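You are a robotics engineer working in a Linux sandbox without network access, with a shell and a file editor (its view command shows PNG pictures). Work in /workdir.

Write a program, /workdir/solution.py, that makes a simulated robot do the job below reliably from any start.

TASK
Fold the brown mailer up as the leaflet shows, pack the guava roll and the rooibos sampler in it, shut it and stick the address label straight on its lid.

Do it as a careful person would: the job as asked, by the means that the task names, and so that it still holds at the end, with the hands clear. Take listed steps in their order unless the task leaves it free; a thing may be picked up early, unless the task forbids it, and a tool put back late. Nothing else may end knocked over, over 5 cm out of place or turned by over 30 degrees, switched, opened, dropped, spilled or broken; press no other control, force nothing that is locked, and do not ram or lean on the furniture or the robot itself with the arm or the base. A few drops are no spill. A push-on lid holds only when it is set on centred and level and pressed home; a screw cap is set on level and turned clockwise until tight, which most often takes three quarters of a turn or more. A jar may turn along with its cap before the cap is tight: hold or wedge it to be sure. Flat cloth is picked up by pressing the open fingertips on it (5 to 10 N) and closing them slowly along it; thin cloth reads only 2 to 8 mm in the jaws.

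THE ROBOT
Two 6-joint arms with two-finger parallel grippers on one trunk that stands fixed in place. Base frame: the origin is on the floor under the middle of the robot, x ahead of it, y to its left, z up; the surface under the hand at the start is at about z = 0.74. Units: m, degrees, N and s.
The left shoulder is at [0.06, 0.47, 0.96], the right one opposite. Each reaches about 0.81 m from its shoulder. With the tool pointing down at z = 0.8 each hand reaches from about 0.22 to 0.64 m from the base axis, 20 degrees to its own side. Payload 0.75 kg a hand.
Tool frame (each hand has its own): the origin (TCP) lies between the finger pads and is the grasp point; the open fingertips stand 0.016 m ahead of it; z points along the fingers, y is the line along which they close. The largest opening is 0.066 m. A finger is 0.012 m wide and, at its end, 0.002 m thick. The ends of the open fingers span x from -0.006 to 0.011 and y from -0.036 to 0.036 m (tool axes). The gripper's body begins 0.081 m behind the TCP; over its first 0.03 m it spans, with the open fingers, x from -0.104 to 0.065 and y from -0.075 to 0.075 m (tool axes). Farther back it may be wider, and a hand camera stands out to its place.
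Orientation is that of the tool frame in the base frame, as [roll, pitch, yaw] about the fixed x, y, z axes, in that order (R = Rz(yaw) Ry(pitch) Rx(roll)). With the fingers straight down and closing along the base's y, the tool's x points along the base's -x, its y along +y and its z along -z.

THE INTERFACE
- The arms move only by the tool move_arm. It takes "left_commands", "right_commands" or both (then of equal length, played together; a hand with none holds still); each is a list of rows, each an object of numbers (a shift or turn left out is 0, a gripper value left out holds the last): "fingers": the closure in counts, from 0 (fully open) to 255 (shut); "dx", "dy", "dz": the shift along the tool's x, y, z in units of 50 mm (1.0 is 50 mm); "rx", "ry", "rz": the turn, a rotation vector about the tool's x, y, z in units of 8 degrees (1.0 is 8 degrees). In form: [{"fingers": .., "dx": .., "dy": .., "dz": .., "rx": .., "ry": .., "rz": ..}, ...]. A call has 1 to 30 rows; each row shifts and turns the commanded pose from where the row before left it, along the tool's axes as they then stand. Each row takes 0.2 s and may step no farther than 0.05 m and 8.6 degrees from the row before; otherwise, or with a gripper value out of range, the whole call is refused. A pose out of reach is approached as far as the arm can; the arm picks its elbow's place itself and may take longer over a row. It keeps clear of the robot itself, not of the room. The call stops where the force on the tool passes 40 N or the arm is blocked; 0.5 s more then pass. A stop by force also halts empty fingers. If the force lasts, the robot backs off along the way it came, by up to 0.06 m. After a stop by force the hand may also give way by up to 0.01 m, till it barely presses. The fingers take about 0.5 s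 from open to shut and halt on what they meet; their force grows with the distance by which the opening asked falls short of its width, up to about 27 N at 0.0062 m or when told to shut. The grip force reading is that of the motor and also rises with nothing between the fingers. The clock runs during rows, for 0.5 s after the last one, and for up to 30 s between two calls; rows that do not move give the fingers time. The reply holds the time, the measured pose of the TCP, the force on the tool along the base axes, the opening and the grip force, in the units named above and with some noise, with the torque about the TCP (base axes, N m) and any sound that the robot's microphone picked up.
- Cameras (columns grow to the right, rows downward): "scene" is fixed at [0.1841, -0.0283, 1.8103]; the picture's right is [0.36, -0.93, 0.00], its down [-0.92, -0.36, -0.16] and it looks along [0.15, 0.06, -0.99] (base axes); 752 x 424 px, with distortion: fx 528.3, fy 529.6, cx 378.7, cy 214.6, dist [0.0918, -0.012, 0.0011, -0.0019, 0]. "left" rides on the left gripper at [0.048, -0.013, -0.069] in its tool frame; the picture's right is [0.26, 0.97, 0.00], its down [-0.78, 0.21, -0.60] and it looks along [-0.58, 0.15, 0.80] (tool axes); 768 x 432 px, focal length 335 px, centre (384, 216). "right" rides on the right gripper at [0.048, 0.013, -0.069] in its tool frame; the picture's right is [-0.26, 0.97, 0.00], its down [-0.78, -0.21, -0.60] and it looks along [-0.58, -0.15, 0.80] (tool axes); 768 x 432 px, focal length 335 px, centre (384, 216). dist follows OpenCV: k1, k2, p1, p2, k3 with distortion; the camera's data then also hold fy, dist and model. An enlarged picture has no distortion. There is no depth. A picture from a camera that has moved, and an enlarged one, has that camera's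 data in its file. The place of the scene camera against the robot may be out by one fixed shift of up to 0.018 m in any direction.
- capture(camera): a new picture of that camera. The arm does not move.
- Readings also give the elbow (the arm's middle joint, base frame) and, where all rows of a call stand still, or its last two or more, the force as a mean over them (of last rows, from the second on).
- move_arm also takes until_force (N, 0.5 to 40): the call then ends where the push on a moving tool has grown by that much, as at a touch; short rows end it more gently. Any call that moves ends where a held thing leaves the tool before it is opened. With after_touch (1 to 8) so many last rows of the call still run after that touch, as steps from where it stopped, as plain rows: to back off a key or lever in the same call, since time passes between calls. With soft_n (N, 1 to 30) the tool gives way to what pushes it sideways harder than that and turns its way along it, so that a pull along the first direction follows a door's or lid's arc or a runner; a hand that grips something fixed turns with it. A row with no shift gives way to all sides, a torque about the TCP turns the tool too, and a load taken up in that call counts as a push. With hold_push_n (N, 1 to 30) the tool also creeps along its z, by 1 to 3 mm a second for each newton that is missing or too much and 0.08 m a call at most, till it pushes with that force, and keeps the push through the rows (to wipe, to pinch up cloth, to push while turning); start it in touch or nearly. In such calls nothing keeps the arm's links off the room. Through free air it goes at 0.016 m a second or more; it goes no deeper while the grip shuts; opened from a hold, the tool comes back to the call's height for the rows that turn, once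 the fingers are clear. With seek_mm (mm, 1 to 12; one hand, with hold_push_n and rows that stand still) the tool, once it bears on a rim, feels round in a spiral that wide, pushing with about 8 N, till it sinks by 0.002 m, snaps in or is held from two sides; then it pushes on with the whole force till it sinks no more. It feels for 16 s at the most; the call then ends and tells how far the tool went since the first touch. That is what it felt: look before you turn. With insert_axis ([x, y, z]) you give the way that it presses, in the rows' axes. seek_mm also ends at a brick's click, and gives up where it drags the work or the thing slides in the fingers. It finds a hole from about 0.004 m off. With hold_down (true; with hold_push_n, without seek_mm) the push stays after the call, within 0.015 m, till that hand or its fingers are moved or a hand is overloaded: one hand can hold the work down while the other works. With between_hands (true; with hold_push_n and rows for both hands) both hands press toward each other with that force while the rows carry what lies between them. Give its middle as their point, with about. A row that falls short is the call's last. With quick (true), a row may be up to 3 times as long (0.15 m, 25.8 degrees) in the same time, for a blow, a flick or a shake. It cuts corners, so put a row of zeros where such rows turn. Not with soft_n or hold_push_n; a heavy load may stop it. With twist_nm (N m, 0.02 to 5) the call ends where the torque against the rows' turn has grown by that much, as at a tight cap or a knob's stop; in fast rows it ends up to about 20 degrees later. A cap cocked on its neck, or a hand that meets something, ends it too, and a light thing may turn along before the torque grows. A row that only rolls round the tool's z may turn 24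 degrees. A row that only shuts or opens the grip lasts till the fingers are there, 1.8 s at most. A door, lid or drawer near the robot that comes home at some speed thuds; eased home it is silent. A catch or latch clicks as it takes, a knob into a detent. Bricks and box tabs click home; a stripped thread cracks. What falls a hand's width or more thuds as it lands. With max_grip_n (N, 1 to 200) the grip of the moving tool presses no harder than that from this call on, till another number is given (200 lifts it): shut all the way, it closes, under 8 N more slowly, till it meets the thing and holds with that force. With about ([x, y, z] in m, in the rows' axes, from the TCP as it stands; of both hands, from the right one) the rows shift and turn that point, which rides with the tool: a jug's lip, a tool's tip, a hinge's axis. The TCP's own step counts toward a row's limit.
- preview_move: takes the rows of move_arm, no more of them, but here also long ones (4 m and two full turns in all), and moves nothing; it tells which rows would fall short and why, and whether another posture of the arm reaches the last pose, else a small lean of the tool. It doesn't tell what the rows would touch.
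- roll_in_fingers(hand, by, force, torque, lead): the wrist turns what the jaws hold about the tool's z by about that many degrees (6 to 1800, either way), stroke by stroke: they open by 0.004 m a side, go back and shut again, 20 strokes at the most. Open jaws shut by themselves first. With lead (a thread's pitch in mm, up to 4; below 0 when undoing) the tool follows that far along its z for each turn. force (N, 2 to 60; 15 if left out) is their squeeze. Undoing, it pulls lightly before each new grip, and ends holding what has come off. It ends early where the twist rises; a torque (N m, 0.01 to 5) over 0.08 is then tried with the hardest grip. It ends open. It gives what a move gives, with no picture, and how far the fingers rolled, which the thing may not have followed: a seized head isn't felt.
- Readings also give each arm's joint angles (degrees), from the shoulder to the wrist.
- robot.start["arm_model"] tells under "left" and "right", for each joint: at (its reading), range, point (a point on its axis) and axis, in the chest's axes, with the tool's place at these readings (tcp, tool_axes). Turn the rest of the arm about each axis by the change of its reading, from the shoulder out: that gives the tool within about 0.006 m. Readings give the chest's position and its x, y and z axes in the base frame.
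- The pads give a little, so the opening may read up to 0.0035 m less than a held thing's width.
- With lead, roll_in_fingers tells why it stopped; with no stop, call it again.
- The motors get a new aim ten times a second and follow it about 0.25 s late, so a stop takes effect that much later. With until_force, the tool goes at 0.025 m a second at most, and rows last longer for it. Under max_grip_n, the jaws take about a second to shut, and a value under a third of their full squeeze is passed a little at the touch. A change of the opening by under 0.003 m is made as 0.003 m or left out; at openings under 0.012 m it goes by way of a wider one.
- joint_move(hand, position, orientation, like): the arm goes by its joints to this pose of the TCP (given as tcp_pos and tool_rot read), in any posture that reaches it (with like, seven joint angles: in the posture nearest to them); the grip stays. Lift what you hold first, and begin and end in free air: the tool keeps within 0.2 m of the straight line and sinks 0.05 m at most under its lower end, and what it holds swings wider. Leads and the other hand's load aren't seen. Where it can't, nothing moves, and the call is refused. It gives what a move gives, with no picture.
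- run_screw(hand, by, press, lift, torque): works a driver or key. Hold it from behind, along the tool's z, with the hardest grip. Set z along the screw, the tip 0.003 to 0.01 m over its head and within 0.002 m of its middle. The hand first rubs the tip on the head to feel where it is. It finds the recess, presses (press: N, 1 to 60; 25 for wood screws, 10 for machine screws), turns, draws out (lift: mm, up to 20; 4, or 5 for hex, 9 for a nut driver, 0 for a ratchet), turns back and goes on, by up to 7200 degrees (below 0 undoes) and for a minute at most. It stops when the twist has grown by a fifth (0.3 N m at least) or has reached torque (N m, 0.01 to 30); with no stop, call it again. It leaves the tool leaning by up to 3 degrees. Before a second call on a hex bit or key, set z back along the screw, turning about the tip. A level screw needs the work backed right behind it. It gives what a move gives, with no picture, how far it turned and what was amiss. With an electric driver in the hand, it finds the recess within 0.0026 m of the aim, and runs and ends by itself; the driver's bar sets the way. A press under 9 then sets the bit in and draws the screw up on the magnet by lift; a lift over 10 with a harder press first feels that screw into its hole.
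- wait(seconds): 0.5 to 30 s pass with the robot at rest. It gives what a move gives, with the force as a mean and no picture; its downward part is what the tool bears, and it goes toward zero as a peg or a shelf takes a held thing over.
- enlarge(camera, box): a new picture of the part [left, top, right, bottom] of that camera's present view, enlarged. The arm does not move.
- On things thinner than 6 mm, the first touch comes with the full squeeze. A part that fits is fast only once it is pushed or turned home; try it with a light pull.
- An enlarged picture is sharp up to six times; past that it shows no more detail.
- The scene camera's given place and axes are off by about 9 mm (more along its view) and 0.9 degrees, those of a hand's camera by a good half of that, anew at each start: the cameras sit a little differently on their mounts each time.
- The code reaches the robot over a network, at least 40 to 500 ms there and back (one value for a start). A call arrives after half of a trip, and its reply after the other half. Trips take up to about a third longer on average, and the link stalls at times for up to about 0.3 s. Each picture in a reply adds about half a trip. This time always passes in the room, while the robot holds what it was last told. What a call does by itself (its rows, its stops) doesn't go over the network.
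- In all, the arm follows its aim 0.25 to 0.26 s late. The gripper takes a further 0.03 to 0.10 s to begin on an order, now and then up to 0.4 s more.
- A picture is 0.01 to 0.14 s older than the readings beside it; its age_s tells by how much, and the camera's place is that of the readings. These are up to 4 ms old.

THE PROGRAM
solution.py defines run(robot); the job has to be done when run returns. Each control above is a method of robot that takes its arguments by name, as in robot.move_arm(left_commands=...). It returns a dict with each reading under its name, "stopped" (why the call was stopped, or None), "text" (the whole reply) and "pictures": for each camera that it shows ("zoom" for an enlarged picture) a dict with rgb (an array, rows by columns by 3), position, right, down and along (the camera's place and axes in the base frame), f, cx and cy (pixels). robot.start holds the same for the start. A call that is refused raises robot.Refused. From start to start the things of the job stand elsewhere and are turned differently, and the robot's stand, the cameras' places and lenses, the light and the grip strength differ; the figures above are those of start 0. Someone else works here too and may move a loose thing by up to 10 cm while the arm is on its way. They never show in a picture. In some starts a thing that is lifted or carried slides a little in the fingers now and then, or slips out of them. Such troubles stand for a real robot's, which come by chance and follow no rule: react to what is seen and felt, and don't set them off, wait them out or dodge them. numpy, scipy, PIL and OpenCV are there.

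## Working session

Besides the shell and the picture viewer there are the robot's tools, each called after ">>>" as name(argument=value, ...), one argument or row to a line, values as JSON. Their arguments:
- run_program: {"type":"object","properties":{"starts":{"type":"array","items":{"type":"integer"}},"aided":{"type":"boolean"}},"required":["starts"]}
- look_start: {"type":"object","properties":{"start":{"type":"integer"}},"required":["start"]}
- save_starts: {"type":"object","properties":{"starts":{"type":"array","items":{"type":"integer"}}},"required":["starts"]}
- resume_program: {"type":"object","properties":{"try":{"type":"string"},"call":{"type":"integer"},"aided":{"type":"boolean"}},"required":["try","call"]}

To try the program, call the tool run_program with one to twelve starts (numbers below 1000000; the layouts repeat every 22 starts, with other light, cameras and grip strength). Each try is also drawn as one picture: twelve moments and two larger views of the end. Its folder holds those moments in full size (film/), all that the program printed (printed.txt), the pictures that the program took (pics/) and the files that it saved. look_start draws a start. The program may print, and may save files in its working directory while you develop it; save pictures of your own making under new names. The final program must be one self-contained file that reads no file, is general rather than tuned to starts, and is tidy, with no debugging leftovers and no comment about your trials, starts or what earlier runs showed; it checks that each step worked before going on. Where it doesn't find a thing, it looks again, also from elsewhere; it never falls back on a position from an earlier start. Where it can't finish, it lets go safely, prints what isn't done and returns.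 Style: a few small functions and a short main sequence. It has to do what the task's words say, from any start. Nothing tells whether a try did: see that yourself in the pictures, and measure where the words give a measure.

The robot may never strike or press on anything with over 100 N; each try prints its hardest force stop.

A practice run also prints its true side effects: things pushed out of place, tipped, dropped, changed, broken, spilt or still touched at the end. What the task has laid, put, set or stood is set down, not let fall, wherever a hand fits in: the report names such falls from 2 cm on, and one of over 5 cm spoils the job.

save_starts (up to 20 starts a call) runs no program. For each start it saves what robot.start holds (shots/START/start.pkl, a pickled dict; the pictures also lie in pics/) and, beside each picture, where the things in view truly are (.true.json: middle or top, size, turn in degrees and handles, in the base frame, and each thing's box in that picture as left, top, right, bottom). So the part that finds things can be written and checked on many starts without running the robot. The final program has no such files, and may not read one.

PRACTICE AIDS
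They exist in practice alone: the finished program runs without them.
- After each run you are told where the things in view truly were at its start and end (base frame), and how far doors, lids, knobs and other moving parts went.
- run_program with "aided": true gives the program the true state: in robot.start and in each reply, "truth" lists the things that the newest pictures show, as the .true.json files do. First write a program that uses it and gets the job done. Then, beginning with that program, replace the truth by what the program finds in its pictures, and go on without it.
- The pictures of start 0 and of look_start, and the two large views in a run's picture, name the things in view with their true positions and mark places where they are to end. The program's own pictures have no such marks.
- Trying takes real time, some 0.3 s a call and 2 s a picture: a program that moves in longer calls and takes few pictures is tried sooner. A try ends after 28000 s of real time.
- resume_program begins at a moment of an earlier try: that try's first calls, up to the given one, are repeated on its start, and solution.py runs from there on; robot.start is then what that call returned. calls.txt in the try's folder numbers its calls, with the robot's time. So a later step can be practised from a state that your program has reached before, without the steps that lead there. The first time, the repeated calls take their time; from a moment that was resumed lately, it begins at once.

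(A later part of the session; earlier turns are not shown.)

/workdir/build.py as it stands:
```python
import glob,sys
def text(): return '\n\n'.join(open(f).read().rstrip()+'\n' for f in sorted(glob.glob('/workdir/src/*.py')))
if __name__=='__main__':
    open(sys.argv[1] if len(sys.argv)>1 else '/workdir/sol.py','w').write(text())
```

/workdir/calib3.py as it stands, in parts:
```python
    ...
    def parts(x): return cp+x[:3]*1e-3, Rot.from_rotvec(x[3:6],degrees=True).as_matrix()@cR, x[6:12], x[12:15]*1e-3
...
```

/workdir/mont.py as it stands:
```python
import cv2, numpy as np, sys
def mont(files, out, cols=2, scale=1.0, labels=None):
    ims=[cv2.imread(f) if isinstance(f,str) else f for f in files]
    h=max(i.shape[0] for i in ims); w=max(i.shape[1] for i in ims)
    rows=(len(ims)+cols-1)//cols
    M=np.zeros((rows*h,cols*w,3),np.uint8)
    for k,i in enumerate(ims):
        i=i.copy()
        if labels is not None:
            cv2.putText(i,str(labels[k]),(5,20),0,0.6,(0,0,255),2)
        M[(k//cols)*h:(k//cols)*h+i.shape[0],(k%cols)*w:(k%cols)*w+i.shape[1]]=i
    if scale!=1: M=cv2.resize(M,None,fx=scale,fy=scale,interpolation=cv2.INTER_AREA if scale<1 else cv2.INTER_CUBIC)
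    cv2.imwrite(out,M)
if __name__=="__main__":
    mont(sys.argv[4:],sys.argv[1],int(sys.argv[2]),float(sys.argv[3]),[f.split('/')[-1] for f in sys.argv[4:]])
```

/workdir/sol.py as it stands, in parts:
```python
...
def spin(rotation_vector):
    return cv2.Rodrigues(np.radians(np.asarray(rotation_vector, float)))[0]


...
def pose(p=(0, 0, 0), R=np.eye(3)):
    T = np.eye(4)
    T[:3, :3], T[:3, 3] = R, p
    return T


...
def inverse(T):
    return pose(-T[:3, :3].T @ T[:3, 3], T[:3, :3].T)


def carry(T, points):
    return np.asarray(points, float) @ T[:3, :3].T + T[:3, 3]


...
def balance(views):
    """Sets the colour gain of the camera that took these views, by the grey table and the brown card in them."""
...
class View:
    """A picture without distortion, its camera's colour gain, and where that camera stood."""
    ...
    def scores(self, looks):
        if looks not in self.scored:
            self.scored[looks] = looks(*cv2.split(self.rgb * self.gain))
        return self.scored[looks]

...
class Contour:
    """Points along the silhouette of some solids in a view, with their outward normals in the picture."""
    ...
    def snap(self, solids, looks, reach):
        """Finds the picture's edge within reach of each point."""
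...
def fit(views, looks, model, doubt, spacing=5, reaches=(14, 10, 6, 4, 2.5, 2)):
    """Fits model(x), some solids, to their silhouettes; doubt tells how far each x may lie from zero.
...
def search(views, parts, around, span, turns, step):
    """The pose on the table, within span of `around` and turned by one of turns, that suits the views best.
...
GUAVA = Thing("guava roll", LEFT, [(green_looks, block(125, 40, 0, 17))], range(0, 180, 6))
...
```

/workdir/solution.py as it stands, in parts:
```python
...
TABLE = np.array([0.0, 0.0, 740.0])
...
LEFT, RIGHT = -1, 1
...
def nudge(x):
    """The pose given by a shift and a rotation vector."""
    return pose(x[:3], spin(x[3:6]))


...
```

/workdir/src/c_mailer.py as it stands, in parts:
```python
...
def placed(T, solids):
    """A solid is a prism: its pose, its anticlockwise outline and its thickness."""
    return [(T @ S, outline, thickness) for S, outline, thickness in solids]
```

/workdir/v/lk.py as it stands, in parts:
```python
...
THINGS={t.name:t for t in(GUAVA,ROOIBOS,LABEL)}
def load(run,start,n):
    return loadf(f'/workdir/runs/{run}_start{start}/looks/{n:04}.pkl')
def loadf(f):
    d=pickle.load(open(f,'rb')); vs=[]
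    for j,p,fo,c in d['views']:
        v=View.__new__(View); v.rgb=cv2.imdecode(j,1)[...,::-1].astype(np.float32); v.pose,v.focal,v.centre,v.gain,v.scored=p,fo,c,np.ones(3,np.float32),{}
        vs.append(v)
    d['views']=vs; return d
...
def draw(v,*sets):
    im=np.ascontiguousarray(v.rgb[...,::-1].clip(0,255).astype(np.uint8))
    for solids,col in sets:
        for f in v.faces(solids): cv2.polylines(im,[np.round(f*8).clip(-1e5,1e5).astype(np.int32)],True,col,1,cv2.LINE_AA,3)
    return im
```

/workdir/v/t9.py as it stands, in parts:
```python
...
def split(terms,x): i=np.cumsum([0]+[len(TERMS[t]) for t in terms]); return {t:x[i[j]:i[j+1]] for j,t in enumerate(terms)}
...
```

```bash
cd /workdir && cat v/lk.py v/t_held.py; cat runs/097_start332/pics/541_left.json; cat dev2.py | head -150
```

```text
"""helpers to reload looks"""
import sys,pickle,types,glob
sys.path.insert(0,'/workdir')
import build
sol=types.ModuleType('sol'); sys.modules['sol']=sol; exec(compile(build.text(),'sol.py','exec'),sol.__dict__)
from sol import *
from mont import mont
np.set_printoptions(suppress=True,linewidth=200,precision=1)
THINGS={t.name:t for t in(GUAVA,ROOIBOS,LABEL)}
def load(run,start,n):
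    return loadf(f'/workdir/runs/{run}_start{start}/looks/{n:04}.pkl')
def loadf(f):
    d=pickle.load(open(f,'rb')); vs=[]
    for j,p,fo,c in d['views']:
        v=View.__new__(View); v.rgb=cv2.imdecode(j,1)[...,::-1].astype(np.float32); v.pose,v.focal,v.centre,v.gain,v.scored=p,fo,c,np.ones(3,np.float32),{}
        vs.append(v)
    d['views']=vs; return d
def true_at(d,name):
    t=d['truth'][name]; c=np.array(t['centre'])*1000-TABLE
    return flat_pose(c[0],c[1],t['yaw']),c[2]
def draw(v,*sets):
    im=np.ascontiguousarray(v.rgb[...,::-1].clip(0,255).astype(np.uint8))
    for solids,col in sets:
        for f in v.faces(solids): cv2.polylines(im,[np.round(f*8).clip(-1e5,1e5).astype(np.int32)],True,col,1,cv2.LINE_AA,3)
    return im
from lk import *
rows=[]
for d in sorted(glob.glob('/workdir/runs/096_*')):
    lines=[l for l in open(d+'/trace.txt') if 'HELD' in l and not l.strip().endswith(',0)')]; o=[]
    for l in lines:
        n=int(l.split()[0]); L=loadf(f'{d}/looks/{n:04}.pkl'); th=THINGS[L['thing']]; held=L['held']; v=L['views']
        near=search(v,th.parts,held,(42,42),[0],6)
        x,C,seen=fit(v,th.parts[0][0],lambda x:placed(near@nudge(x),th.parts[0][1]),(20,20,6,.01,.01,8))
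        p=(inverse(held)@near@nudge(x))[:3,3]
        # where it ended
        m=next(int(k.split()[0]) for k in open(d+'/trace.txt') if 'seen_in' in k and 'SPOT' in k and int(k.split()[0])>n)
        tr=loadf(f'{d}/looks/{m:04}.pkl')['truth']; M=tr['brown mailer']; u=carry(inverse(flat_pose(*np.array(M['centre'][:2])*1000,M['yaw'])),np.array(tr[th.name]['centre'])*1000-TABLE)[0]
        rows.append([th is GUAVA,u+L['x'],L['x'],p[0],p[2]]); o.append(f"{u+L['x']:.1f}: {L['x']:.1f} {p} sd{np.sqrt(C[0,0]):.1f} {seen:.2f}")
    print(d[-3:],*o,sep=' | ')
R=np.array(rows,float)
for g in(1,0):
    r=R[R[:,0]==g]; print('none',r[:,1].mean().round(1),r[:,1].std().round(1),'flat',(r[:,1]-r[:,2]).mean().round(1),(r[:,1]-r[:,2]).std().round(1),'z',(r[:,1]-r[:,3]).mean().round(1),(r[:,1]-r[:,3]).std().round(1))
{"position": [0.3962, 0.2801, 0.8303], "right": [-0.9449, 0.3259, -0.0318], "down": [0.2394, 0.7538, 0.6119], "along": [0.2234, 0.5706, -0.7903], "f": 335.3, "cx": 384.0, "cy": 216.0, "age_s": 0.122}"""live harness for the integrated program: traces against truth (never used for control), checkpoints"""
import sys,pickle,os,traceback,time,types
sys.path.insert(0,'/workdir')
import build
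TEXT=build.text(); open('sol.py','w').write(TEXT); sol=types.ModuleType('sol'); sys.modules['sol']=sol; exec(compile(TEXT,'sol.py','exec'),sol.__dict__)
from sol import *
np.set_printoptions(suppress=True,linewidth=200,precision=1)
SHORT={'right':'R','left':'L','front':'f','back':'b','outer':'o','inner':'i','wall':'W','ear':'E','top':'T','lid':'Lid','wing':'G','tuck':'Tuck','flap':''}
def nm(k): return k if isinstance(k,str) else k[0]+''.join(('L' if x<0 else 'R') if i==0 and k[0]!='wall' else ('f' if x<0 else 'b') for i,x in enumerate(k[1:]))
def I(v): return '('+','.join(f'{x:.0f}' for x in v)+')'
PREVIEW=False
class Proxy:
    def __init__(s,robot): s._r=robot; s.n=0; s.start=robot.start; s.Refused=robot.Refused; s.truth={}; s.note(robot.start); s.extra=''
    def note(s,r):
        s.seen=[t['name'] for t in r.get('truth',[])]
        for t in r.get('truth',[]): s.truth[t['name']]=dict(t,n=s.n)
    def __getattr__(s,k):
        f=getattr(s._r,k)
        def g(**kw):
            s.n+=1; r=f(**kw)
            if k!='preview_move': s.note(r)
            if k=='move_arm': s.extra+=''.join(' >>'+l[:90] for l in r['text'].split('\n') if not l.startswith(('time','left','right','chest','stop')))+(f" STOP {r['stopped']}" if r['stopped'] else '')
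            return r
        return g
def true_box(P):
    tr=P.truth; m=tr['brown mailer']; c=np.array(m['centre'][:2]); zs=[]
    for k,v in {' left outer wall':(-93.3,0),' right outer wall':(93.3,0),' front wall':(0,-56.6),' back wall':(0,56.6)}.items():
        t=tr.get('brown mailer'+k)
        if t and 'pivot' in t and t['n']>=P.n-3: zs.append(((np.array(t['pivot'][:2])-c)@[1,1j])*np.conj(complex(*v)))
    yaw=np.degrees(np.angle(sum(zs))) if zs else m['yaw']
    return flat_pose(*c*1000,yaw if abs(wrap(yaw-m['yaw']))<.8 else m['yaw'])
def site():
    fs=[f for f in traceback.extract_stack() if f.filename=='sol.py' and f.name not in('go','fly','move','swing','attempt','lift','play','jaws','wait')]
    return '>'.join(f'{f.name[:9]}:{f.lineno}' for f in fs[-1:])
class Dev(Bench):
    def log(s,*a):
        with open('trace.txt','a') as f: print(s.robot.n,*a,file=f)
    def true_angles(s,age=0):
        o={}
        for k,t in s.robot.truth.items():
            if t['n']<s.robot.n-age or 'now' not in t or not k.startswith('brown'): continue
            w=k.split(); o[''.join(SHORT[x] for x in w[2:]).replace('LidG','G')]=round(t['now'])
        return o
    def say(s,sides):
        o=[]; B=inverse(s.box)
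        for k in sides: o.append(f"{'LR'[k>0]}{I(carry(B@s.where(k),TIP))}e{I(carry(B@s.where(k),TIP)-carry(B@s.arms[k].goal,TIP))}F{I(B[:3,:3]@s.read(k,'wrist_force'))}g{s.opening(k):.1f}")
        if 'brown mailer' in s.robot.seen:
            m=s.robot.truth['brown mailer']; o.append('B'+I([*carry(B,np.array(m['centre'])*1000-TABLE),wrap(m['yaw']-yaw_of(s.box))])+(f"t{m['tilt']}" if m['tilt'] else ''))
        a={k:v for k,v in s.true_angles().items() if abs(v-s.last.get(k,0))>=3}; s.last.update(a)
        s.log(site(),*o,*[f'{k}={v}' for k,v in sorted(a.items())],s.robot.extra); s.robot.extra=''
    def play(s,rows,**k):
        if PREVIEW:
            r=s.robot.preview_move(**{s.arms[x].name+'_commands':rows[x][:30] for x in rows})
            if 'click' in r['text']: s.clicks+=1; s.robot.extra+=' (preview heard click)'
            if 'every row is in reach' not in r: s.robot.extra+=' SHORT '+r['text'][:300].replace('\n',' / ')
        try: Bench.play(s,rows,**k)
        finally: s.say(rows); s.played=s.robot.n
    def move(s,*a,**k):
        try: Bench.move(s,*a,**k)
        finally: save(s,f'/{s.robot.n}')
    def wait(s,t): Bench.wait(s,t); s.say(())
    def keep(s,kind,views,**k):
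        os.makedirs('looks',exist_ok=True)
        pickle.dump(dict(kind=kind,site=site(),views=[(cv2.imencode('.jpg',(v.rgb*v.gain).clip(0,255)[...,::-1].round().astype(np.uint8),[1,97,cv2.IMWRITE_JPEG_SAMPLING_FACTOR,cv2.IMWRITE_JPEG_SAMPLING_FACTOR_444])[1],v.pose,v.focal,v.centre) for v in views],truth=s.robot.truth,n=s.robot.n,hands={k:(s.where(k),s.opening(k)) for k in SIDES},**k),open(f'looks/{s.robot.n:04}.pkl','wb'))
    def hand_view(s,side): v=Bench.hand_view(s,side); s.recent=s.recent[-2:]+[v]; return v
    def scene_view(s,*a): v=Bench.scene_view(s,*a); s.recent=s.recent[-2:]+[v]; return v
    def look(s,*a,**k):
        before=s.box,dict(s.angles); t=time.process_time(); r=None
        SEEN.clear()
        try: Bench.look(s,*a,**k)
        finally:
            r=max(SEEN,default=None)
            T=true_box(s.robot) if s.robot.truth else before[0]; s.keep('look',s.recent,before=before,after=(s.box,dict(s.angles)),args=a,true=T)
            s.log(site(),'LOOK',nudge_of(inverse(T)@s.box)[[0,1,5]],r and round(r,2),*[f'{nm(n)}={v:.0f}' for n,v in s.angles.items() if n[0] not in('ear','top')],'|',*[f'{k}={v}' for k,v in sorted(s.true_angles(3).items()) if abs(v)>2])
        save(s,f'/{s.robot.n}'); return r
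    def spot(s,thing,around,span,*more,**kw):
        r=Bench.spot(s,thing,around,span,*more,**kw); t=s.robot.truth.get(thing.name); s.keep('spot',[s.recent[-1],*more],thing=thing.name,around=around,span=span,at=s.places.get(thing) if r else None)
        s.log(site(),'SPOT',thing.name[:5],r,*([I([*s.places[thing][:2,3],yaw_of(s.places[thing])])] if r else []),*(['true',I([*np.array(t['centre'])*1000-TABLE,t['yaw'],t['tilt']])] if t else [])); return r
    def calibrate(s,shots):
        try: Bench.calibrate(s,shots)
        finally: s.keep('cal',[v for _,v,_ in shots],q=[(k,q) for k,_,q in shots],box=s.box)
        s.log('CAL',*(nudge_of(inverse(true_box(s.robot))@s.box)[[0,1,5]].round(1) if s.robot.truth else []),*[a.joint_errors[0] for a in s.arms.values()],MIS[-1])
MIS=[]; _adjust=sol.adjust
def adjust_(*a): r=_adjust(*a); MIS.append(r[1]); return r
sol.adjust=adjust_
THINGS={'laid':LAID_LABEL,**{t.name:t for t in(GUAVA,ROOIBOS,LABEL)}}
def save(b,k):
    os.makedirs('ck',exist_ok=True)
    d={x:y for x,y in b.__dict__.items() if x not in('robot','reply','recent','scene','cameras')}; d['gains']={k:v.gain for k,v in b.cameras.items()}; d['places']={('laid' if t is LAID_LABEL else t.name):p for t,p in b.places.items()}
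    pickle.dump((d,b.robot.n,b.robot.truth,{x:y for x,y in b.reply.items() if x not in('pictures','truth')},(b.scene.pose,b.scene.focal,b.scene.centre)),open(f'ck{k}.pkl','wb'))
def load(robot,path):
    d,n,tr,rp,sc=pickle.load(open(path,'rb')); b=Dev.__new__(Dev); b.__dict__.update(d); b.robot=Proxy(robot); b.robot.n=n; b.robot.truth=tr; b.reply=robot.start if 'left_joint angles' in robot.start else rp; b.places={THINGS[k]:p for k,p in b.places.items()}
    b.scene=View.__new__(View); b.scene.pose,b.scene.focal,b.scene.centre=sc; b.scene.rgb=np.zeros((424,752,3))
    b.cameras={k:b.scene if k=='scene' else View.__new__(View) for k in('scene','left','right')}
    for k,v in b.cameras.items(): v.gain=d.get('gains',{}).get(k,np.ones(3,np.float32))
    return b
def runner(last=99,resume=None,only=None,then=None):
    def run(robot):
        if resume: b=load(robot,f'/workdir/runs/{resume[0]}/ck{resume[1]}.pkl')
        else: b=Dev(Proxy(robot)); b.last={}
        b.recent=[]; sol.print=lambda *a:(print(b.robot.n,*a),b.log('!!',*a))
        if only: only(b)
        if only and then is None: return
        for k,step in enumerate(sol.STEPS):
            if k<(then if then is not None else resume[1] if resume else 0): continue
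            save(b,k); b.log(f'## {k} {step[0]} t={b.reply["time"]:.0f} box',I([*b.box[:2,3],yaw_of(b.box)]))
            if k>last: return
            if not attempt(b,*step): print('FAILED',k,step[0]); return
        print('DONE')
    return run
def here(): return int(os.getcwd().split('start')[-1].split('_')[0])
def from_run(run,k,**kw): return runner(resume=(f'{run}_start{here()}',k),**kw)
SPLIT=()
def _go(s,ways,frame=None,**k):
    if sys._getframe(1).f_code.co_name in SPLIT and all(isinstance(w,list) for w in ways.values()):
        for ends in zip(*ways.values()): Bench.go(s,dict(zip(ways,ends)),frame,**k)
    else: Bench.go(s,ways,frame,**k)
Dev.go=_go
def once():
    global attempt
    def attempt(b,what,step,*d):
        try: step(b,*d); return True
        except Trouble as t: sol.print(f'Trying to {what}: {t}')

_slip=sol.label_slip
def slip_(b):
    x=None
    try: x=_slip(b); return x
    finally:
        b.keep('slip',b.recent[-2:],box=b.box,x=x); t=b.robot.truth.get('address label')
        b.log('SLIP',x,*(['true',I([*carry(inverse(b.box),np.array(t['centre'])*1000-TABLE),wrap(t['yaw']-yaw_of(b.box)),t['tilt']])] if t else []))
sol.label_slip=slip_

SEEN=[]; _fm=sol.fit_mailer
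def fm_(*a): r=_fm(*a); SEEN.append(r[2]); return r
sol.fit_mailer=fm_

_ps=sol.pack_slip
def ps_(b,thing):
    x=_ps(b,thing); t=b.robot.truth.get(thing.name); held=b.where(LEFT)@inverse(PACK_GRIP)
    b.keep('held',b.recent[-1:],thing=thing.name,held=held,x=x)
    b.log('HELD',thing.name[:5],round(x,1),*(['true',I([*carry(inverse(held),np.array(t['centre'])*1000-TABLE),t['tilt']])] if t else [])); return x
sol.pack_slip=ps_
```

```bash
cd /workdir/v && cat > t_held2.py <<'E'
from lk import *
import json,os
from PIL import Image
def pic(f,gain):
    j=json.load(open(f[:-4]+'.json')); j['rgb']=np.array(Image.open(f).convert('RGB')); return View(j,gain)
d=sorted(glob.glob('/workdir/runs/096_*'))[0]
n=int([l for l in open(d+'/trace.txt') if 'HELD' in l][0].split()[0]); L=loadf(f'{d}/looks/{n:04}.pkl')
held,cam=L['held'],L['views'][0].pose
D='/workdir/runs/097_start332/pics/'
gain=np.ones(3,np.float32); balance([pic(f,gain) for f in sorted(glob.glob(D+'*_left.png'))[6:12]]); print(gain)
rows=[]
for k in (476,498,519,541):
    v=pic(D+f'{k}_left.png',gain); v.pose=cam; th=GUAVA; looks,solids=th.parts[0]
    near=search([v],th.parts,held,(42,42),[0],6)
    m=lambda x: placed(near@pose(x[:3],spin(Z*x[3])),solids)
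    x,_,seen=fit([v],looks,m,(20,20,6,8))
    print((inverse(held)@near)[:3,3],x,seen,carry(inverse(held)@near,x[:3]))
    rows.append(np.hstack([draw(v,(m(x),(0,255,255)),(placed(held,solids),(255,0,0))),cv2.cvtColor((v.scores(looks).clip(-1,1)*127+128).astype(np.uint8),cv2.COLOR_GRAY2BGR)]))
cv2.imwrite('m332b.png',np.vstack(rows[:2]))
E
python t_held2.py
```

```text
[1.1 1.2 1.2]
[ 3.2 11.6 -0. ] [ 9.1 -2.1 -8.   0.4] 0.8292682926829268 [12.3  9.5 -8. ]
[ 3.2 11.6 -0. ] [ 9.2 -2.1 -9.2  0.2] 0.8333333333333334 [12.4  9.5 -9.3]
[ 1.6  5.8 -0. ] [ 11.    3.7 -10.2   0.4] 0.875 [ 12.6   9.5 -10.2]
[ 1.6  5.8 -0. ] [ 11.1   3.8 -10.7   0.5] 0.9230769230769231 [ 12.7   9.6 -10.7]
```

View /workdir/v/m332b.png

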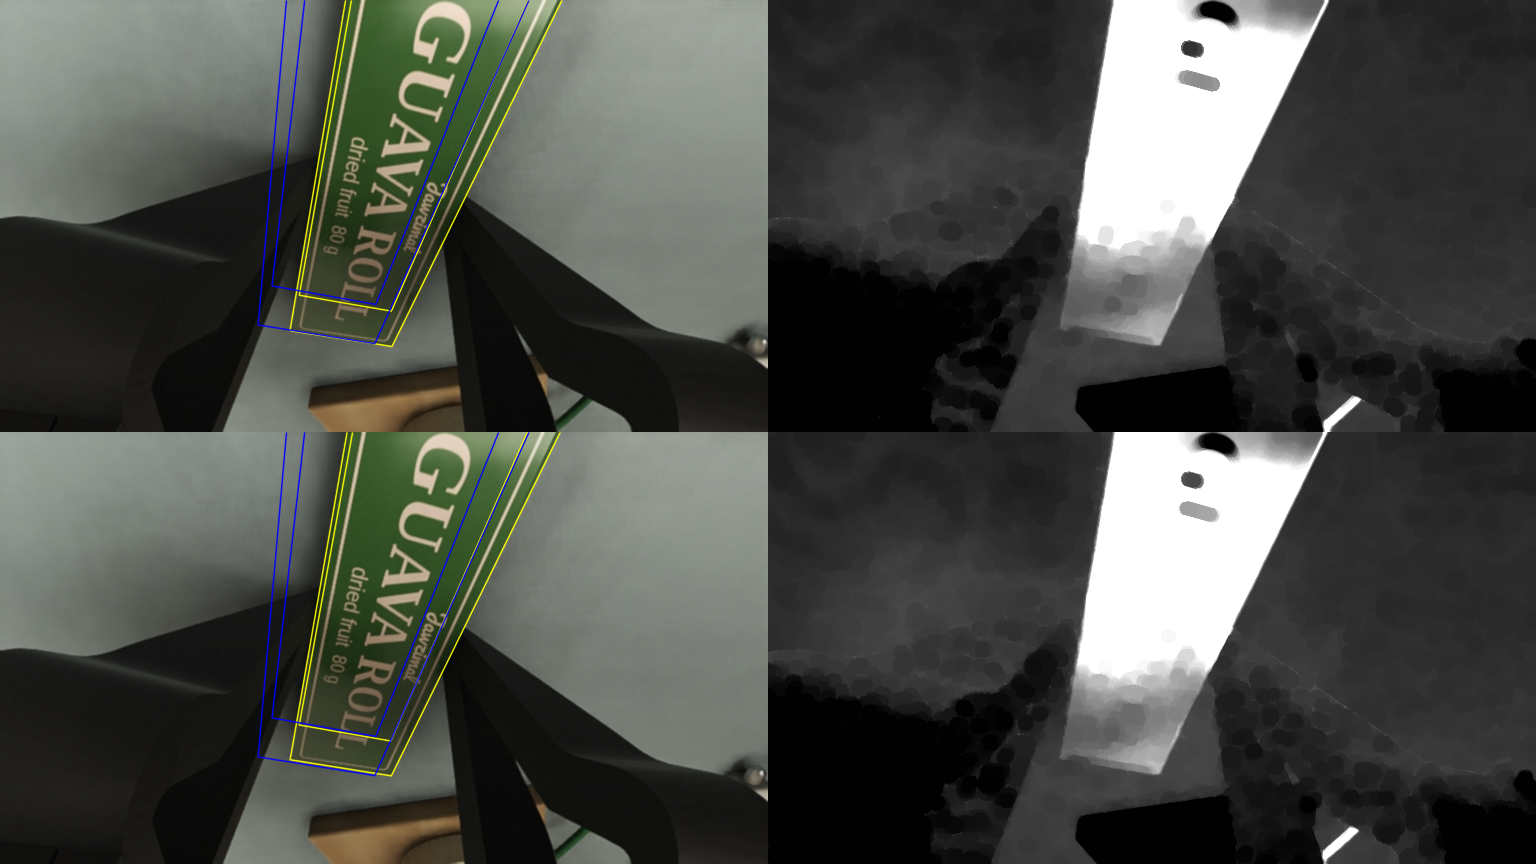

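```bash
cd /workdir && cat stub.py && cp stub.py solution.py && grep -h HELD runs/096_*/trace.txt | cut -c1-80 | head -60 && cat src/e_calibration.py
```

```text
import sys; sys.path.insert(0,'/workdir')
from dev2 import *
run=runner()
394 HELD guava -4.3 true (1,3,8,0)
402 HELD guava -4.2 true (-0,5,6,19)
437 HELD rooib -3.2 true (-1,4,9,0)
445 HELD rooib -3.4 true (1,6,7,23)
46 HELD guava 8.6 true (-0,3,13,0)
71 HELD rooib -3.4 true (1,-0,9,0)
411 HELD guava 3.9 true (1,2,12,0)
419 HELD guava 7.3 true (2,3,11,19)
438 HELD rooib -3.2 true (1,-0,9,0)
446 HELD rooib -3.2 true (-1,3,8,23)
47 HELD guava 5.2 true (5,2,12,0)
403 HELD guava 3.1 true (5,-0,12,0)
411 HELD guava 2.7 true (2,3,8,19)
430 HELD rooib -1.4 true (1,-4,8,0)
438 HELD rooib 1.1 true (3,3,7,23)
71 HELD guava -3.8 true (-1,3,9,0)
418 HELD guava -2.0 true (-1,4,8,0)
448 HELD guava 1.6 true (0,4,10,0)
456 HELD guava 4.6 true (-2,2,10,19)
475 HELD rooib -5.7 true (-5,-2,8,0)
483 HELD rooib -5.5 true (-5,1,7,23)
392 HELD guava -4.4 true (-1,-2,8,0)
400 HELD guava -4.4 true (2,-0,8,19)
419 HELD rooib -3.7 true (0,0,9,0)
427 HELD rooib -3.7 true (1,-0,9,23)
368 HELD guava -0.9 true (1,4,10,0)
376 HELD guava 2.0 true (-0,2,9,19)
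403 HELD rooib -1.0 true (2,2,9,0)
411 HELD rooib -3.9 true (-0,2,6,23)
47 HELD guava -1.2 true (1,-1,10,0)
405 HELD guava 1.2 true (3,-3,10,0)
451 HELD guava -2.3 true (1,-2,9,0)
459 HELD guava 0.6 true (2,-1,9,19)
478 HELD rooib -1.5 true (3,-0,9,0)
486 HELD rooib 1.2 true (2,-1,10,23)
46 HELD guava 1.0 true (-3,5,12,0)
384 HELD guava -2.5 true (-5,1,9,0)
392 HELD guava 0.9 true (-4,-1,11,19)
411 HELD rooib 3.6 true (2,3,12,0)
419 HELD rooib 6.2 true (-1,-1,12,22)
47 HELD guava 1.3 true (5,2,12,0)
402 HELD guava -6.5 true (0,3,8,0)
410 HELD guava -6.2 true (-1,4,6,19)
429 HELD rooib -1.2 true (2,3,10,0)
437 HELD rooib 1.8 true (1,5,8,23)
47 HELD guava -0.5 true (4,6,10,0)
395 HELD guava -3.5 true (3,5,9,0)
403 HELD guava -0.8 true (2,2,7,19)
422 HELD rooib -5.6 true (-1,5,9,0)
430 HELD rooib -8.0 true (-1,2,5,23)
47 HELD guava 5.4 true (3,-1,13,0)
72 HELD rooib -0.8 true (-1,-1,12,0)
447 HELD guava 0.9 true (1,-1,9,0)
455 HELD guava 5.0 true (1,-1,10,19)
474 HELD rooib 4.5 true (1,1,12,0)
504 HELD rooib -0.5 true (-2,-0,11,0)
512 HELD rooib -6.0 true (-1,-2,6,23)
381 HELD guava -2.9 true (-1,-6,9,0)
390 HELD guava -0.2 true (1,6,7,20)
417 HELD rooib 0.1 true (6,5,10,0)
# ---------------------------------------------------------------- calibration

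BLANK = mailer_solids({})
FINGERS = [(pose((0, s * 32.5, 15.4), spin(X * (90 + s * lean))), vec((-5.6, -25), (14.7, -25), (9.5, 0), (-1, 0)), 0)
           for s in (-1, 1) for lean in (0, 20)]
ARM_DOUBT = np.r_[1, 0.8, 0.8, 3, 1.2, 2.2, [0.3] * 12, 3, 3, 2.5, 0.35, 0.35, 0.1, 4, 4, 5, 0.45, 0.45, 0.45]


def sight_camera(views, looks, solids, at, doubt, **options):
    """The pose of the camera of these views against solids seen near `at`, its covariance and the share seen."""
    camera = views[0].pose
    x, covariance, seen = fit(views, looks, lambda x: placed(camera @ inverse(camera @ nudge(x)) @ at, solids),
                              np.repeat(doubt, 3), **options)
    return inverse(at) @ camera @ nudge(x), covariance, seen


def fingertip_rays(mount):
    tips = carry(inverse(mount), [TIP - Y * OPEN / 2, TIP + Y * OPEN / 2])
    return np.ravel(tips[:, :2] / tips[:, 2:])


def sight_fingers(views, mount):
    """The directions in which a hand's camera sees its own open fingertips."""
    view = copy(views[0])
    view.rgb, view.pose, view.scored = np.percentile([v.rgb for v in views], 65, axis=0), mount, {}
    at = search([view], [(dark_looks, FINGERS)], np.eye(4), (16, 16), [0], 1.5)
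    camera, _, _ = sight_camera([view], dark_looks, FINGERS, at, (15, 3), spacing=1, reaches=(4, 3, 2, 1, 0.5))
    return fingertip_rays(camera)


def sight_blank(view, near, **options):
    """A camera's pose against the flat blank, the matrix that whitens that pose's error, and the share seen."""
    camera, covariance, seen = sight_camera([view], card_looks, BLANK, near, (12, 4), **options)
    return camera, np.linalg.inv(np.linalg.cholesky(covariance + np.diag(np.repeat([0.25, 0.06], 3) ** 2))), seen


def adjust(arms, sightings, blanks):
    """Sets the arms' errors so as to explain all sightings; returns the blank's poses and each sighting's misfit.

    A sighting is an arm's side, its joint readings, which of the blank's poses it saw, and what sight_blank gave.
    """
    doubt = np.r_[ARM_DOUBT, ARM_DOUBT, [30, 30, 3] * len(blanks)]

    def explain(x):
        for arm, own in zip(arms.values(), x[:60].reshape(2, 5, 6)):
            arm.joint_errors, arm.base, arm.mount = own[:3], nudge(own[3]), arm.told_mount @ nudge(own[4])
            arm.base = pose(arm.shoulder) @ arm.base @ pose(-arm.shoulder)
        places = [T @ flat_pose(*step) for T, step in zip(blanks, x[60:].reshape(-1, 3))]
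        return places, [weight @ nudge_of(inverse(places[k] @ camera) @ arms[s].true_pose(q) @ arms[s].mount)
                        for s, q, k, camera, weight in sightings]

    def residuals(x):
        views = [r / (1 + r @ r / 20) ** 0.25 for r in explain(x)[1]]
        tips = [(fingertip_rays(arm.mount) - arm.tip_rays) / 0.002 for arm in arms.values() if arm.tip_rays is not None]
        return np.hstack(views + tips + [x / doubt])

    places, misfits = explain(least_squares(residuals, 0 * doubt, x_scale=doubt, ftol=1e-4, method="lm").x)
    return places, vec(*map(np.linalg.norm, misfits))
```

>>> run_program(
  starts=[332],
  aided=true,
)

```text
start 332: the program ran to its end; ended at 1215 s after 646 calls; force stops 0; side effects: none; picture: runs/098_start332/film.png
truly, at the start (base frame, m): brown mailer middle [0.355, -0.009, 0.741], turned -117.0 degrees; guava roll middle [0.417, 0.327, 0.748], turned 60.0 degrees; brown mailer inside top [0.359, -0.011, 0.743], turned -117.0 degrees; rooibos sampler middle [0.297, 0.241, 0.749], turned -104.0 degrees; address label middle [0.305, -0.417, 0.815], turned -74.0 degrees; brown mailer right outer wall middle [0.299, -0.119, 0.741], turned to -0.0 degrees (shut 90.0, open 0.0); brown mailer right back ear middle [0.378, -0.15, 0.741], turned to 0.0 degrees (shut 90.0, open 0.0); brown mailer right wall top middle [0.284, -0.148, 0.741], turned to 0.0 degrees (shut 90.0, open 0.0); brown mailer right inner wall middle [0.269, -0.176, 0.741], turned to 0.0 degrees (shut 90.0, open 0.0); brown mailer left front ear middle [0.333, 0.132, 0.741], turned to -0.0 degrees (shut 90.0, open 0.0); brown mailer right front ear middle [0.227, -0.072, 0.741], turned to -0.0 degrees (shut 90.0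, open 0.0); brown mailer back wall middle [0.432, -0.049, 0.741], turned to -0.0 degrees (shut 90.0, open 0.0); brown mailer left outer wall middle [0.412, 0.1, 0.741], turned to -0.0 degrees (shut 90.0, open 0.0); brown mailer left wall top middle [0.427, 0.129, 0.741], turned to 0.0 degrees (shut 90.0, open 0.0); brown mailer right lid wing middle [0.46, -0.18, 0.741], turned to 0.0 degrees (shut 90.0, open 0.0); brown mailer left inner wall middle [0.442, 0.158, 0.741], turned to 0.0 degrees (shut 90.0, open 0.0)
truly, at the end (base frame, m): brown mailer middle [0.413, 0.015, 0.741], turned -92.0 degrees; address label middle [0.414, 0.014, 0.8], turned -92.0 degrees; brown mailer left wall top middle [0.416, 0.105, 0.801], turned to 87.6 degrees (shut 90.0, open 0.0); brown mailer right wall top middle [0.41, -0.075, 0.801], turned to 89.2 degrees (shut 90.0, open 0.0); brown mailer left outer wall middle [0.417, 0.109, 0.771], turned to 89.5 degrees (shut 90.0, open 0.0); brown mailer left front ear middle [0.385, 0.107, 0.77], turned to 89.5 degrees (shut 90.0, open 0.0); label feeder middle [0.345, -0.405, 0.777], turned -74.0 degrees; brown mailer left inner wall middle [0.416, 0.102, 0.772], turned to 91.7 degrees (shut 90.0, open 0.0); brown mailer right outer wall middle [0.41, -0.078, 0.771], turned to 89.5 degrees (shut 90.0, open 0.0); brown mailer left lid wing middle [0.417, 0.092, 0.777], turned to 103.2 degrees (shut 90.0, open 0.0); brown mailer right front ear middle [0.378, -0.074, 0.77], turned to 89.5 degrees (shut 90.0, open 0.0); brown mailer right inner wall middle [0.41, -0.071, 0.772], turned to 90.1 degrees (shut 90.0, open 0.0); brown mailer right lid wing middle [0.411, -0.062, 0.777], turned to 103.2 degrees (shut 90.0, open 0.0); brown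 mailer lid middle [0.414, 0.015, 0.798], turned to 91.5 degrees (shut 90.0, open 0.0); white plug middle [0.274, 0.466, 0.746], turned -179.0 degrees; brown mailer front wall middle [0.356, 0.017, 0.771], turned to 89.5 degrees (shut 90.0, open 0.0)
truly, parts that move: brown mailer right outer wall turns from 90 (shut) to 0 (open) degrees: -0 at the start, -0 to 90.5 on the way, 89.5 at the end; brown mailer right back ear turns from 90 (shut) to 0 (open) degrees: 0 at the start, -10 to 156.9 on the way, 89.5 at the end; brown mailer right wall top turns from 90 (shut) to 0 (open) degrees: 0 at the start, -0.1 to 99.1 on the way, 89.2 at the end; brown mailer right inner wall turns from 90 (shut) to 0 (open) degrees: 0 at the start, -1.6 to 110.2 on the way, 90.1 at the end; brown mailer left front ear turns from 90 (shut) to 0 (open) degrees: -0 at the start, -12.4 to 152.2 on the way, 89.5 at the end; brown mailer right front ear turns from 90 (shut) to 0 (open) degrees: -0 at the start, -12.4 to 160.3 on the way, 89.5 at the end; brown mailer back wall turns from 90 (shut) to 0 (open) degrees: -0 at the start, -0 to 92.4 on the way, 91 at the end; brown mailer left outer wall turns from 90 (shut) to 0 (open) degrees: -0 at the start, -0 to 90.6 on the way, 89.5 at the end
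418 Trying to pack the guava roll: the guava roll is not held by its middle
469 Trying to pack the rooibos sampler: stopped in row 3 (left hand): the held thing left the tool; the commanded pose is now the measured one
DONE
```

```bash
cd /workdir && python build.py solution.py && grep -h "HELD\|CAL\|SPOT" runs/098_*/trace.txt | cut -c1-150; cd v; sed -e "s#runs/096_\*#runs/09[68]_*#" t_held.py > t_held3.py; python t_held3.py | cut -c1-200; cat > t_held4.py <<'E'
from lk import *
for d in sorted(glob.glob('/workdir/runs/09[68]_*')):
    o=[]
    for l in [l for l in open(d+'/trace.txt') if 'HELD' in l and 'guava' in l]:
        n=int(l.split()[0]); L=loadf(f'{d}/looks/{n:04}.pkl'); th=THINGS[L['thing']]; held=L['held']; v=L['views']
        near=search(v,th.parts,held,(42,42),[0],6)
        x,C,seen=fit(v,th.parts[0][0],lambda x:placed(near@nudge(x),th.parts[0][1]),(20,20,6,.01,.01,8))
        p=(inverse(held)@near@nudge(x))[:3,3]; t=L['truth'][th.name]
        o.append(f"{p} t{carry(inverse(held),np.array(t['centre'])*1000-TABLE)-8.5*Z} g{L['hands'][LEFT][1]:.1f}")
    print(d[-3:],t.get('size'),*o[-2:],sep=' | ')
E
python t_held4.py
```

```text
28 CAL -0.7 -5.0 0.5 [-0.8 -0.3  0.5  1.9  1.7  1.9] [ 0.5  0.1  0.2  0.8 -0.9 -2.9] [0.5 1.1 1.5 0.5 1.  2.1 0.8 1.  1.2 1.7]
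31 find:939 SPOT addre True (306,-414,-73) true (305,-417,75,-74,0)
34 find:939 SPOT guava True (409,329,60) true (417,327,8,60,0)
37 find:939 SPOT rooib True (292,243,77) true (297,241,9,-104,0)
98 CAL -1.4 -2.5 0.1 [-1.  -0.4  0.3  1.8  1.9  2. ] [ 0.3 -0.1  0.1  0.6 -0.5 -3.2] [1.2 2.1 2.3 0.8 0.9 2.7 1.5 0.7 1.4 4.  2.8 1.2 0.9 1.5 3.4 2.1 
410 find:939 SPOT guava True (411,328,60) true (417,327,8,60,0)
412 expect_un:931 SPOT guava True (410,329,60) true (417,327,8,60,0)
414 expect_un:931 SPOT guava True (409,328,-120) true (417,327,8,60,0)
418 HELD guava 17.7 true (3,-7,11,0)
431 find:939 SPOT guava True (410,328,60) true (416,327,8,60,0)
433 expect_un:931 SPOT guava True (409,330,60) true (416,327,8,60,0)
435 expect_un:931 SPOT guava True (409,329,60) true (416,327,8,60,0)
439 HELD guava 3.0 true (3,-7,11,0)
448 HELD guava 4.1 true (3,3,9,19)
455 seen_in_t:1453 SPOT guava True (410,10,-90) true (408,12,11,-90,0)
460 find:939 SPOT rooib True (293,241,78) true (297,241,9,-104,0)
462 expect_un:931 SPOT rooib True (291,243,76) true (297,241,9,-104,0)
464 expect_un:931 SPOT rooib True (291,243,76) true (297,241,9,-104,0)
468 HELD rooib -1.7 true (-1,6,9,0)
485 seen_in_t:1453 SPOT rooib False true (299,241,9,-104,0)
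490 find:939 SPOT rooib True (295,242,78) true (299,241,9,-104,0)
492 expect_un:931 SPOT rooib True (293,243,77) true (299,241,9,-104,0)
494 expect_un:931 SPOT rooib True (293,243,77) true (299,241,9,-104,0)
498 HELD rooib -0.6 true (-0,6,9,0)
506 HELD rooib -0.7 true (2,3,9,22)
513 seen_in_t:1453 SPOT rooib True (408,12,-88) true (410,10,29,-89,0)
586 find:939 SPOT addre True (308,-414,-73) true (305,-417,75,-74,0)
588 expect_un:931 SPOT addre True (307,-414,-73) true (305,-417,75,-74,0)
646 stick_lab:1756 SPOT addre True (410,17,-92) true (414,14,60,-92,2)
272 | 0.0: -4.2 [ 2.   0.2 -4.3] sd1.1 1.00 | 0.8: -3.4 [ 0.9  0.2 -3.3] sd0.9 1.00
276 | 1.5: 7.3 [4.3 0.3 0.1] sd1.1 1.00 | -1.9: -3.2 [-0.4  0.2 -2.1] sd1.0 1.00
281 | 2.9: 2.7 [ 4.9  0.3 -3.5] sd1.1 1.00 | 3.4: 1.1 [ 2.6  0.2 -3.4] sd1.0 0.95
282 | 1.8: 4.6 [ 4.1  0.5 -1.5] sd1.1 1.00 | -2.2: -5.5 [-2.3  0.3 -2.9] sd0.8 1.00
307 | -0.2: -4.4 [ 1.2  0.4 -4.1] sd1.1 1.00 | -3.5: -3.7 [-0.2  0.4 -2.9] sd1.0 1.00
308 | 1.0: 2.0 [ 2.2  0.4 -2. ] sd1.1 1.00 | 2.1: -3.9 [ 1.3  0.2 -4.5] sd0.9 1.00
309 | -0.2: 0.6 [ 1.   0.6 -2.2] sd1.1 1.00 | 3.5: 1.2 [ 0.5  0.4 -1.7] sd0.9 1.00
313 | 0.3: 0.9 [ 1.7  0.3 -2.5] sd1.1 1.00 | 4.6: 6.2 [ 3.7  0.3 -0.2] sd1.0 0.97
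319 | -4.0: -6.2 [-0.9  0.5 -4. ] sd1.1 1.00 | -1.0: 1.8 [ 0.9  0.3 -1.5] sd1.0 1.00
321 | -0.6: -0.8 [ 1.6  0.5 -3.6] sd1.0 1.00 | -3.7: -8.0 [-1.8  0.2 -5.7] sd0.9 1.00
322 | 2.2: 5.0 [ 3.7  0.1 -1.1] sd1.0 1.00 | -1.7: -6.0 [-0.1  0.  -4.7] sd0.9 0.97
327 | 0.2: -0.2 [ 1.2  0.5 -3. ] sd1.0 1.00 | 1.4: 2.8 [ 2.5  0.4 -2. ] sd0.9 1.00
332 | 3.1: 4.1 [ 4.   0.4 -0.8] sd1.1 1.00 | 0.3: -0.7 [-0.7  0.1 -1.3] sd0.5 1.00
none 0.6 1.8 flat -0.3 2.7 z -1.8 0.7
none 0.2 2.6 flat 1.8 2.5 z -0.4 1.6
272 | [0.125, 0.04, 0.017] | [ 0.4  0.2 -3.2] t[ 0.6  2.8 -0.4] g39.6 | [ 2.   0.2 -4.3] t[-0.   5.  -2.8] g39.3
276 | [0.125, 0.04, 0.017] | [2.6 0.1 0.8] t[1.2 1.9 3.3] g39.7 | [4.3 0.3 0.1] t[1.8 2.7 2.2] g39.7
281 | [0.125, 0.04, 0.017] | [ 5.4  0.5 -1.5] t[ 4.7 -0.2  3.5] g39.3 | [ 4.9  0.3 -3.5] t[ 2.2  3.  -0.3] g39.3
282 | [0.125, 0.04, 0.017] | [ 2.9  0.3 -1. ] t[0.3 3.9 1.9] g39.4 | [ 4.1  0.5 -1.5] t[-1.9  1.5  1.5] g39.4
307 | [0.125, 0.04, 0.017] | [-0.3  0.3 -3.1] t[-0.6 -1.7 -0.1] g39.6 | [ 1.2  0.4 -4.1] t[ 1.6 -0.1 -1. ] g39.6
308 | [0.125, 0.04, 0.017] | [ 1.4  0.3 -1.7] t[1.  3.6 1.5] g39.5 | [ 2.2  0.4 -2. ] t[-0.5  1.6  0.4] g39.5
309 | [0.125, 0.04, 0.017] | [ 0.6  0.4 -2.1] t[ 0.9 -2.2  0.1] g39.4 | [ 1.   0.6 -2.2] t[ 1.6 -0.5  0.8] g39.4
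313 | [0.125, 0.04, 0.017] | [ 1.3  0.5 -2.9] t[-5.1  1.3  0.5] g39.5 | [ 1.7  0.3 -2.5] t[-4.1 -0.9  2. ] g39.5
319 | [0.125, 0.04, 0.017] | [-1.7  0.3 -3.7] t[ 0.   2.6 -0.3] g39.4 | [-0.9  0.5 -4. ] t[-1.4  4.1 -2.6] g39.4
321 | [0.125, 0.04, 0.017] | [ 1.3  0.3 -3.5] t[3.  4.8 0. ] g39.7 | [ 1.6  0.5 -3.6] t[ 1.9  2.1 -1.3] g39.7
322 | [0.125, 0.04, 0.017] | [ 2.8 -0.  -1.2] t[ 1.4 -1.5  0.8] g39.5 | [ 3.7  0.1 -1.1] t[ 1.1 -1.3  1.7] g39.5
327 | [0.125, 0.04, 0.017] | [-0.2  0.4 -2.1] t[-1.5 -5.6  0.6] g39.4 | [ 1.2  0.5 -3. ] t[ 0.8  6.3 -1.7] g39.4
332 | [0.125, 0.04, 0.017] | [ 3.2  0.3 -0.5] t[ 3.  -6.9  2.4] g39.6 | [ 4.   0.4 -0.8] t[3.3 3.4 0.9] g39.6
```

```bash
cd /workdir/v; cat > t_held5.py <<'E'
from lk import *
L=load('098',332,418); th=GUAVA; held=L['held']; v=L['views']; looks,solids=th.parts[0]
near=search(v,th.parts,held,(42,42),[0],6); print((inverse(held)@near)[:3,3])
m=lambda x: placed(near@pose(x[:3],spin(Z*x[3])),solids)
R=(14, 10, 6, 4, 2.5, 2)
for k in range(1,7):
    x,C,seen=fit(v,looks,m,(20,20,6,8),reaches=R[:k]); print(carry(inverse(held)@near,x[:3]),np.sqrt(np.diag(C)),seen)
v=v[0]
c=Contour(v,m(x),5); c.snap(m(x),looks,14)
im=draw(v,(m(x),(0,255,255)),(placed(held,solids),(255,0,0)))
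for p,f in zip(c.targets,c.found):
    if f: cv2.circle(im,tuple(np.round(p).astype(int)),2,(0,0,255),-1)
cv2.imwrite('m332b.png',np.hstack([im,cv2.cvtColor((v.scores(looks).clip(-1,1)*127+128).astype(np.uint8),cv2.COLOR_GRAY2BGR)]))
print(v.scores(looks)[300:350:3,340].round(2))
print((v.rgb*v.gain)[300:350:5,340])
E
python t_held5.py
```

```text
[10.4  6.   0.1]
[16.3 -0.9  1.1] [2.6 1.5 3.5 1.9] 0.7037037037037037
[17.8  0.3 -0.4] [3.1 1.4 3.2 1.8] 0.5689655172413793
[17.7  0.3 -0.5] [1.8 0.9 2.1 1.1] 0.6346153846153846
[17.7  0.3 -0.5] [1.2 0.6 1.4 0.8] 0.6470588235294118
[17.7  0.3 -0.5] [0.8 0.4 0.9 0.5] 0.6470588235294118
[17.7  0.3 -0.5] [0.6 0.3 0.8 0.4] 0.6274509803921569
[-0.2 -0.2 -0.2 -0.2 -0.2 -0.  -0.   0.2  0.2  0.2  0.2 -0.2 -0.2 -0.4 -0.5 -0.5 -0.5]
[[105. 100.  78.]
 [131. 119.  97.]
 [110.  99.  77.]
 [ 71.  79.  56.]
 [122. 118.  91.]
 [ 76.  86.  61.]
 [ 77.  90.  62.]
 [133. 132. 104.]
 [111. 117. 103.]
 [108. 115. 108.]]
```

View /workdir/v/m332b.png

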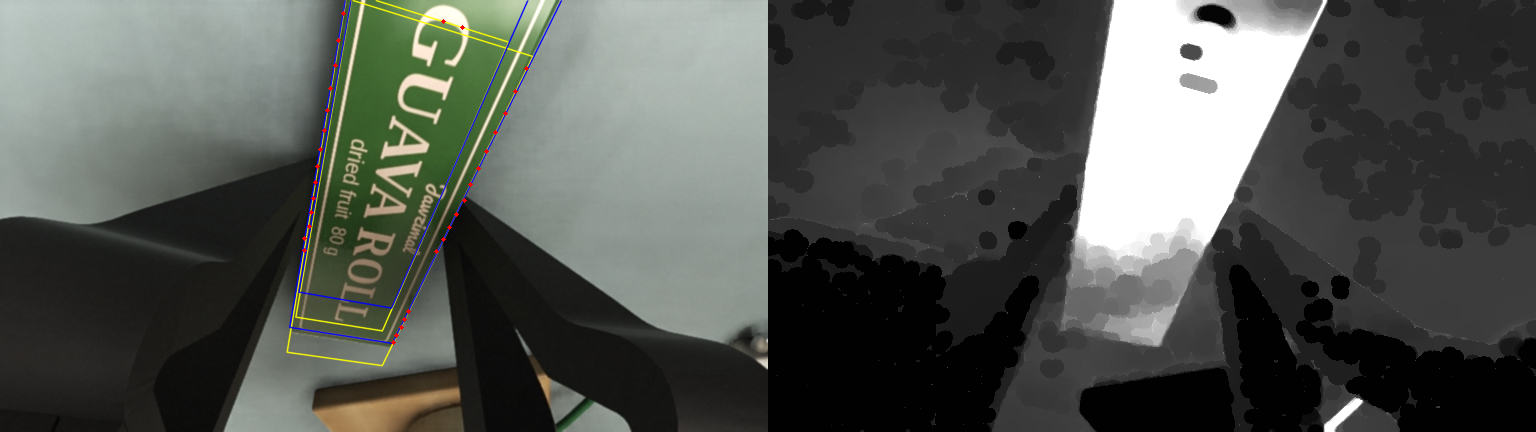

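```bash
cd /workdir; cat ed.py; cat v/t_spot.py; cat v/guava_stats.py; ls -d runs/09[2-8]_* | wc -l
```

```text
import glob
def rep(a,b,n=1):
    hit=[f for f in glob.glob('/workdir/src/*.py') if a in open(f).read()]
    assert len(hit)==1,(len(hit),a)
    t=open(hit[0]).read(); assert n==0 or t.count(a)==n,(t.count(a),a); open(hit[0],'w').write(t.replace(a,b))
def redef(name,new):
    """replaces a top-level function or a method by new text"""
    import re
    for f in glob.glob('/workdir/src/*.py'):
        t=open(f).read(); m=re.search(r'^( *)def '+name+r'\(.*\n(?:(?:\1 +.*)?\n)*',t,re.M)
        if m:
            tail=m[0][len(m[0].rstrip('\n')):]; open(f,'w').write(t[:m.start()]+(new.strip('\n')+tail if new else '')+t[m.end():]); return
    raise KeyError(name)
from lk import *
run,s=sys.argv[1:3]; rows=[]
for n in sys.argv[3:]:
    d=load(run,s,int(n)); th=THINGS[d['thing']]; v=d['views'][0]; T,_=true_at(d,d['thing'])
    S=[(placed(T,th.parts[0][1]),(0,0,255))]+([(placed(d['at'],th.parts[0][1]),(255,0,0))] if d['at'] is not None else [])
    rows.append(np.hstack([draw(v,*S),cv2.cvtColor((v.scores(th.parts[0][0]).clip(-1,1)*127+128).astype(np.uint8),cv2.COLOR_GRAY2BGR)]))
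cv2.imwrite('/tmp/m.png',np.vstack(rows))
from lk import *
import os,re
for d in sorted(sum([glob.glob(f'/workdir/runs/{r}_*') for r in sys.argv[1:]],[])):
    on=False; out=[]; box=None; last=None
    for l in open(d+'/trace.txt'):
        if '## 10' in l: on=True
        if '## 13' in l: break
        if not on or not('LOOK' in l or 'SPOT' in l): continue
        n=int(l.split()[0]); L=pickle.load(open(f'{d}/looks/{n:04}.pkl','rb')); tr=L['truth']; m=tr['brown mailer']; t=tr['guava roll']
        if 'LOOK' in l: box=L['after'][0]; T=L['true']
        B=inverse(flat_pose(*np.array(m['centre'][:2])*1000,m['yaw'])); p=carry(B,np.array(t['centre'])*1000-TABLE)
        if 'SPOT guava' in l and ('pick_up' in l or 'expect_un' in l) and L['at'] is not None: pe=(L['at'][:3,3]-(np.array(t['centre'])*1000-TABLE))[:2].round(0),round(t['yaw'])
        if 'SPOT guava' in l and 'seen_in' in l and L['at'] is not None: out.append(f"pick {pe[0]} {pe[1]} seen {carry(inverse(box),L['at'][:3,3])[:2].round(1)} true {p[:2].round(1)} then")
        elif out and t['n']>=n-2: out.append(f'{p[0]:.0f}')
    print(d[-12:],*out)
40
```

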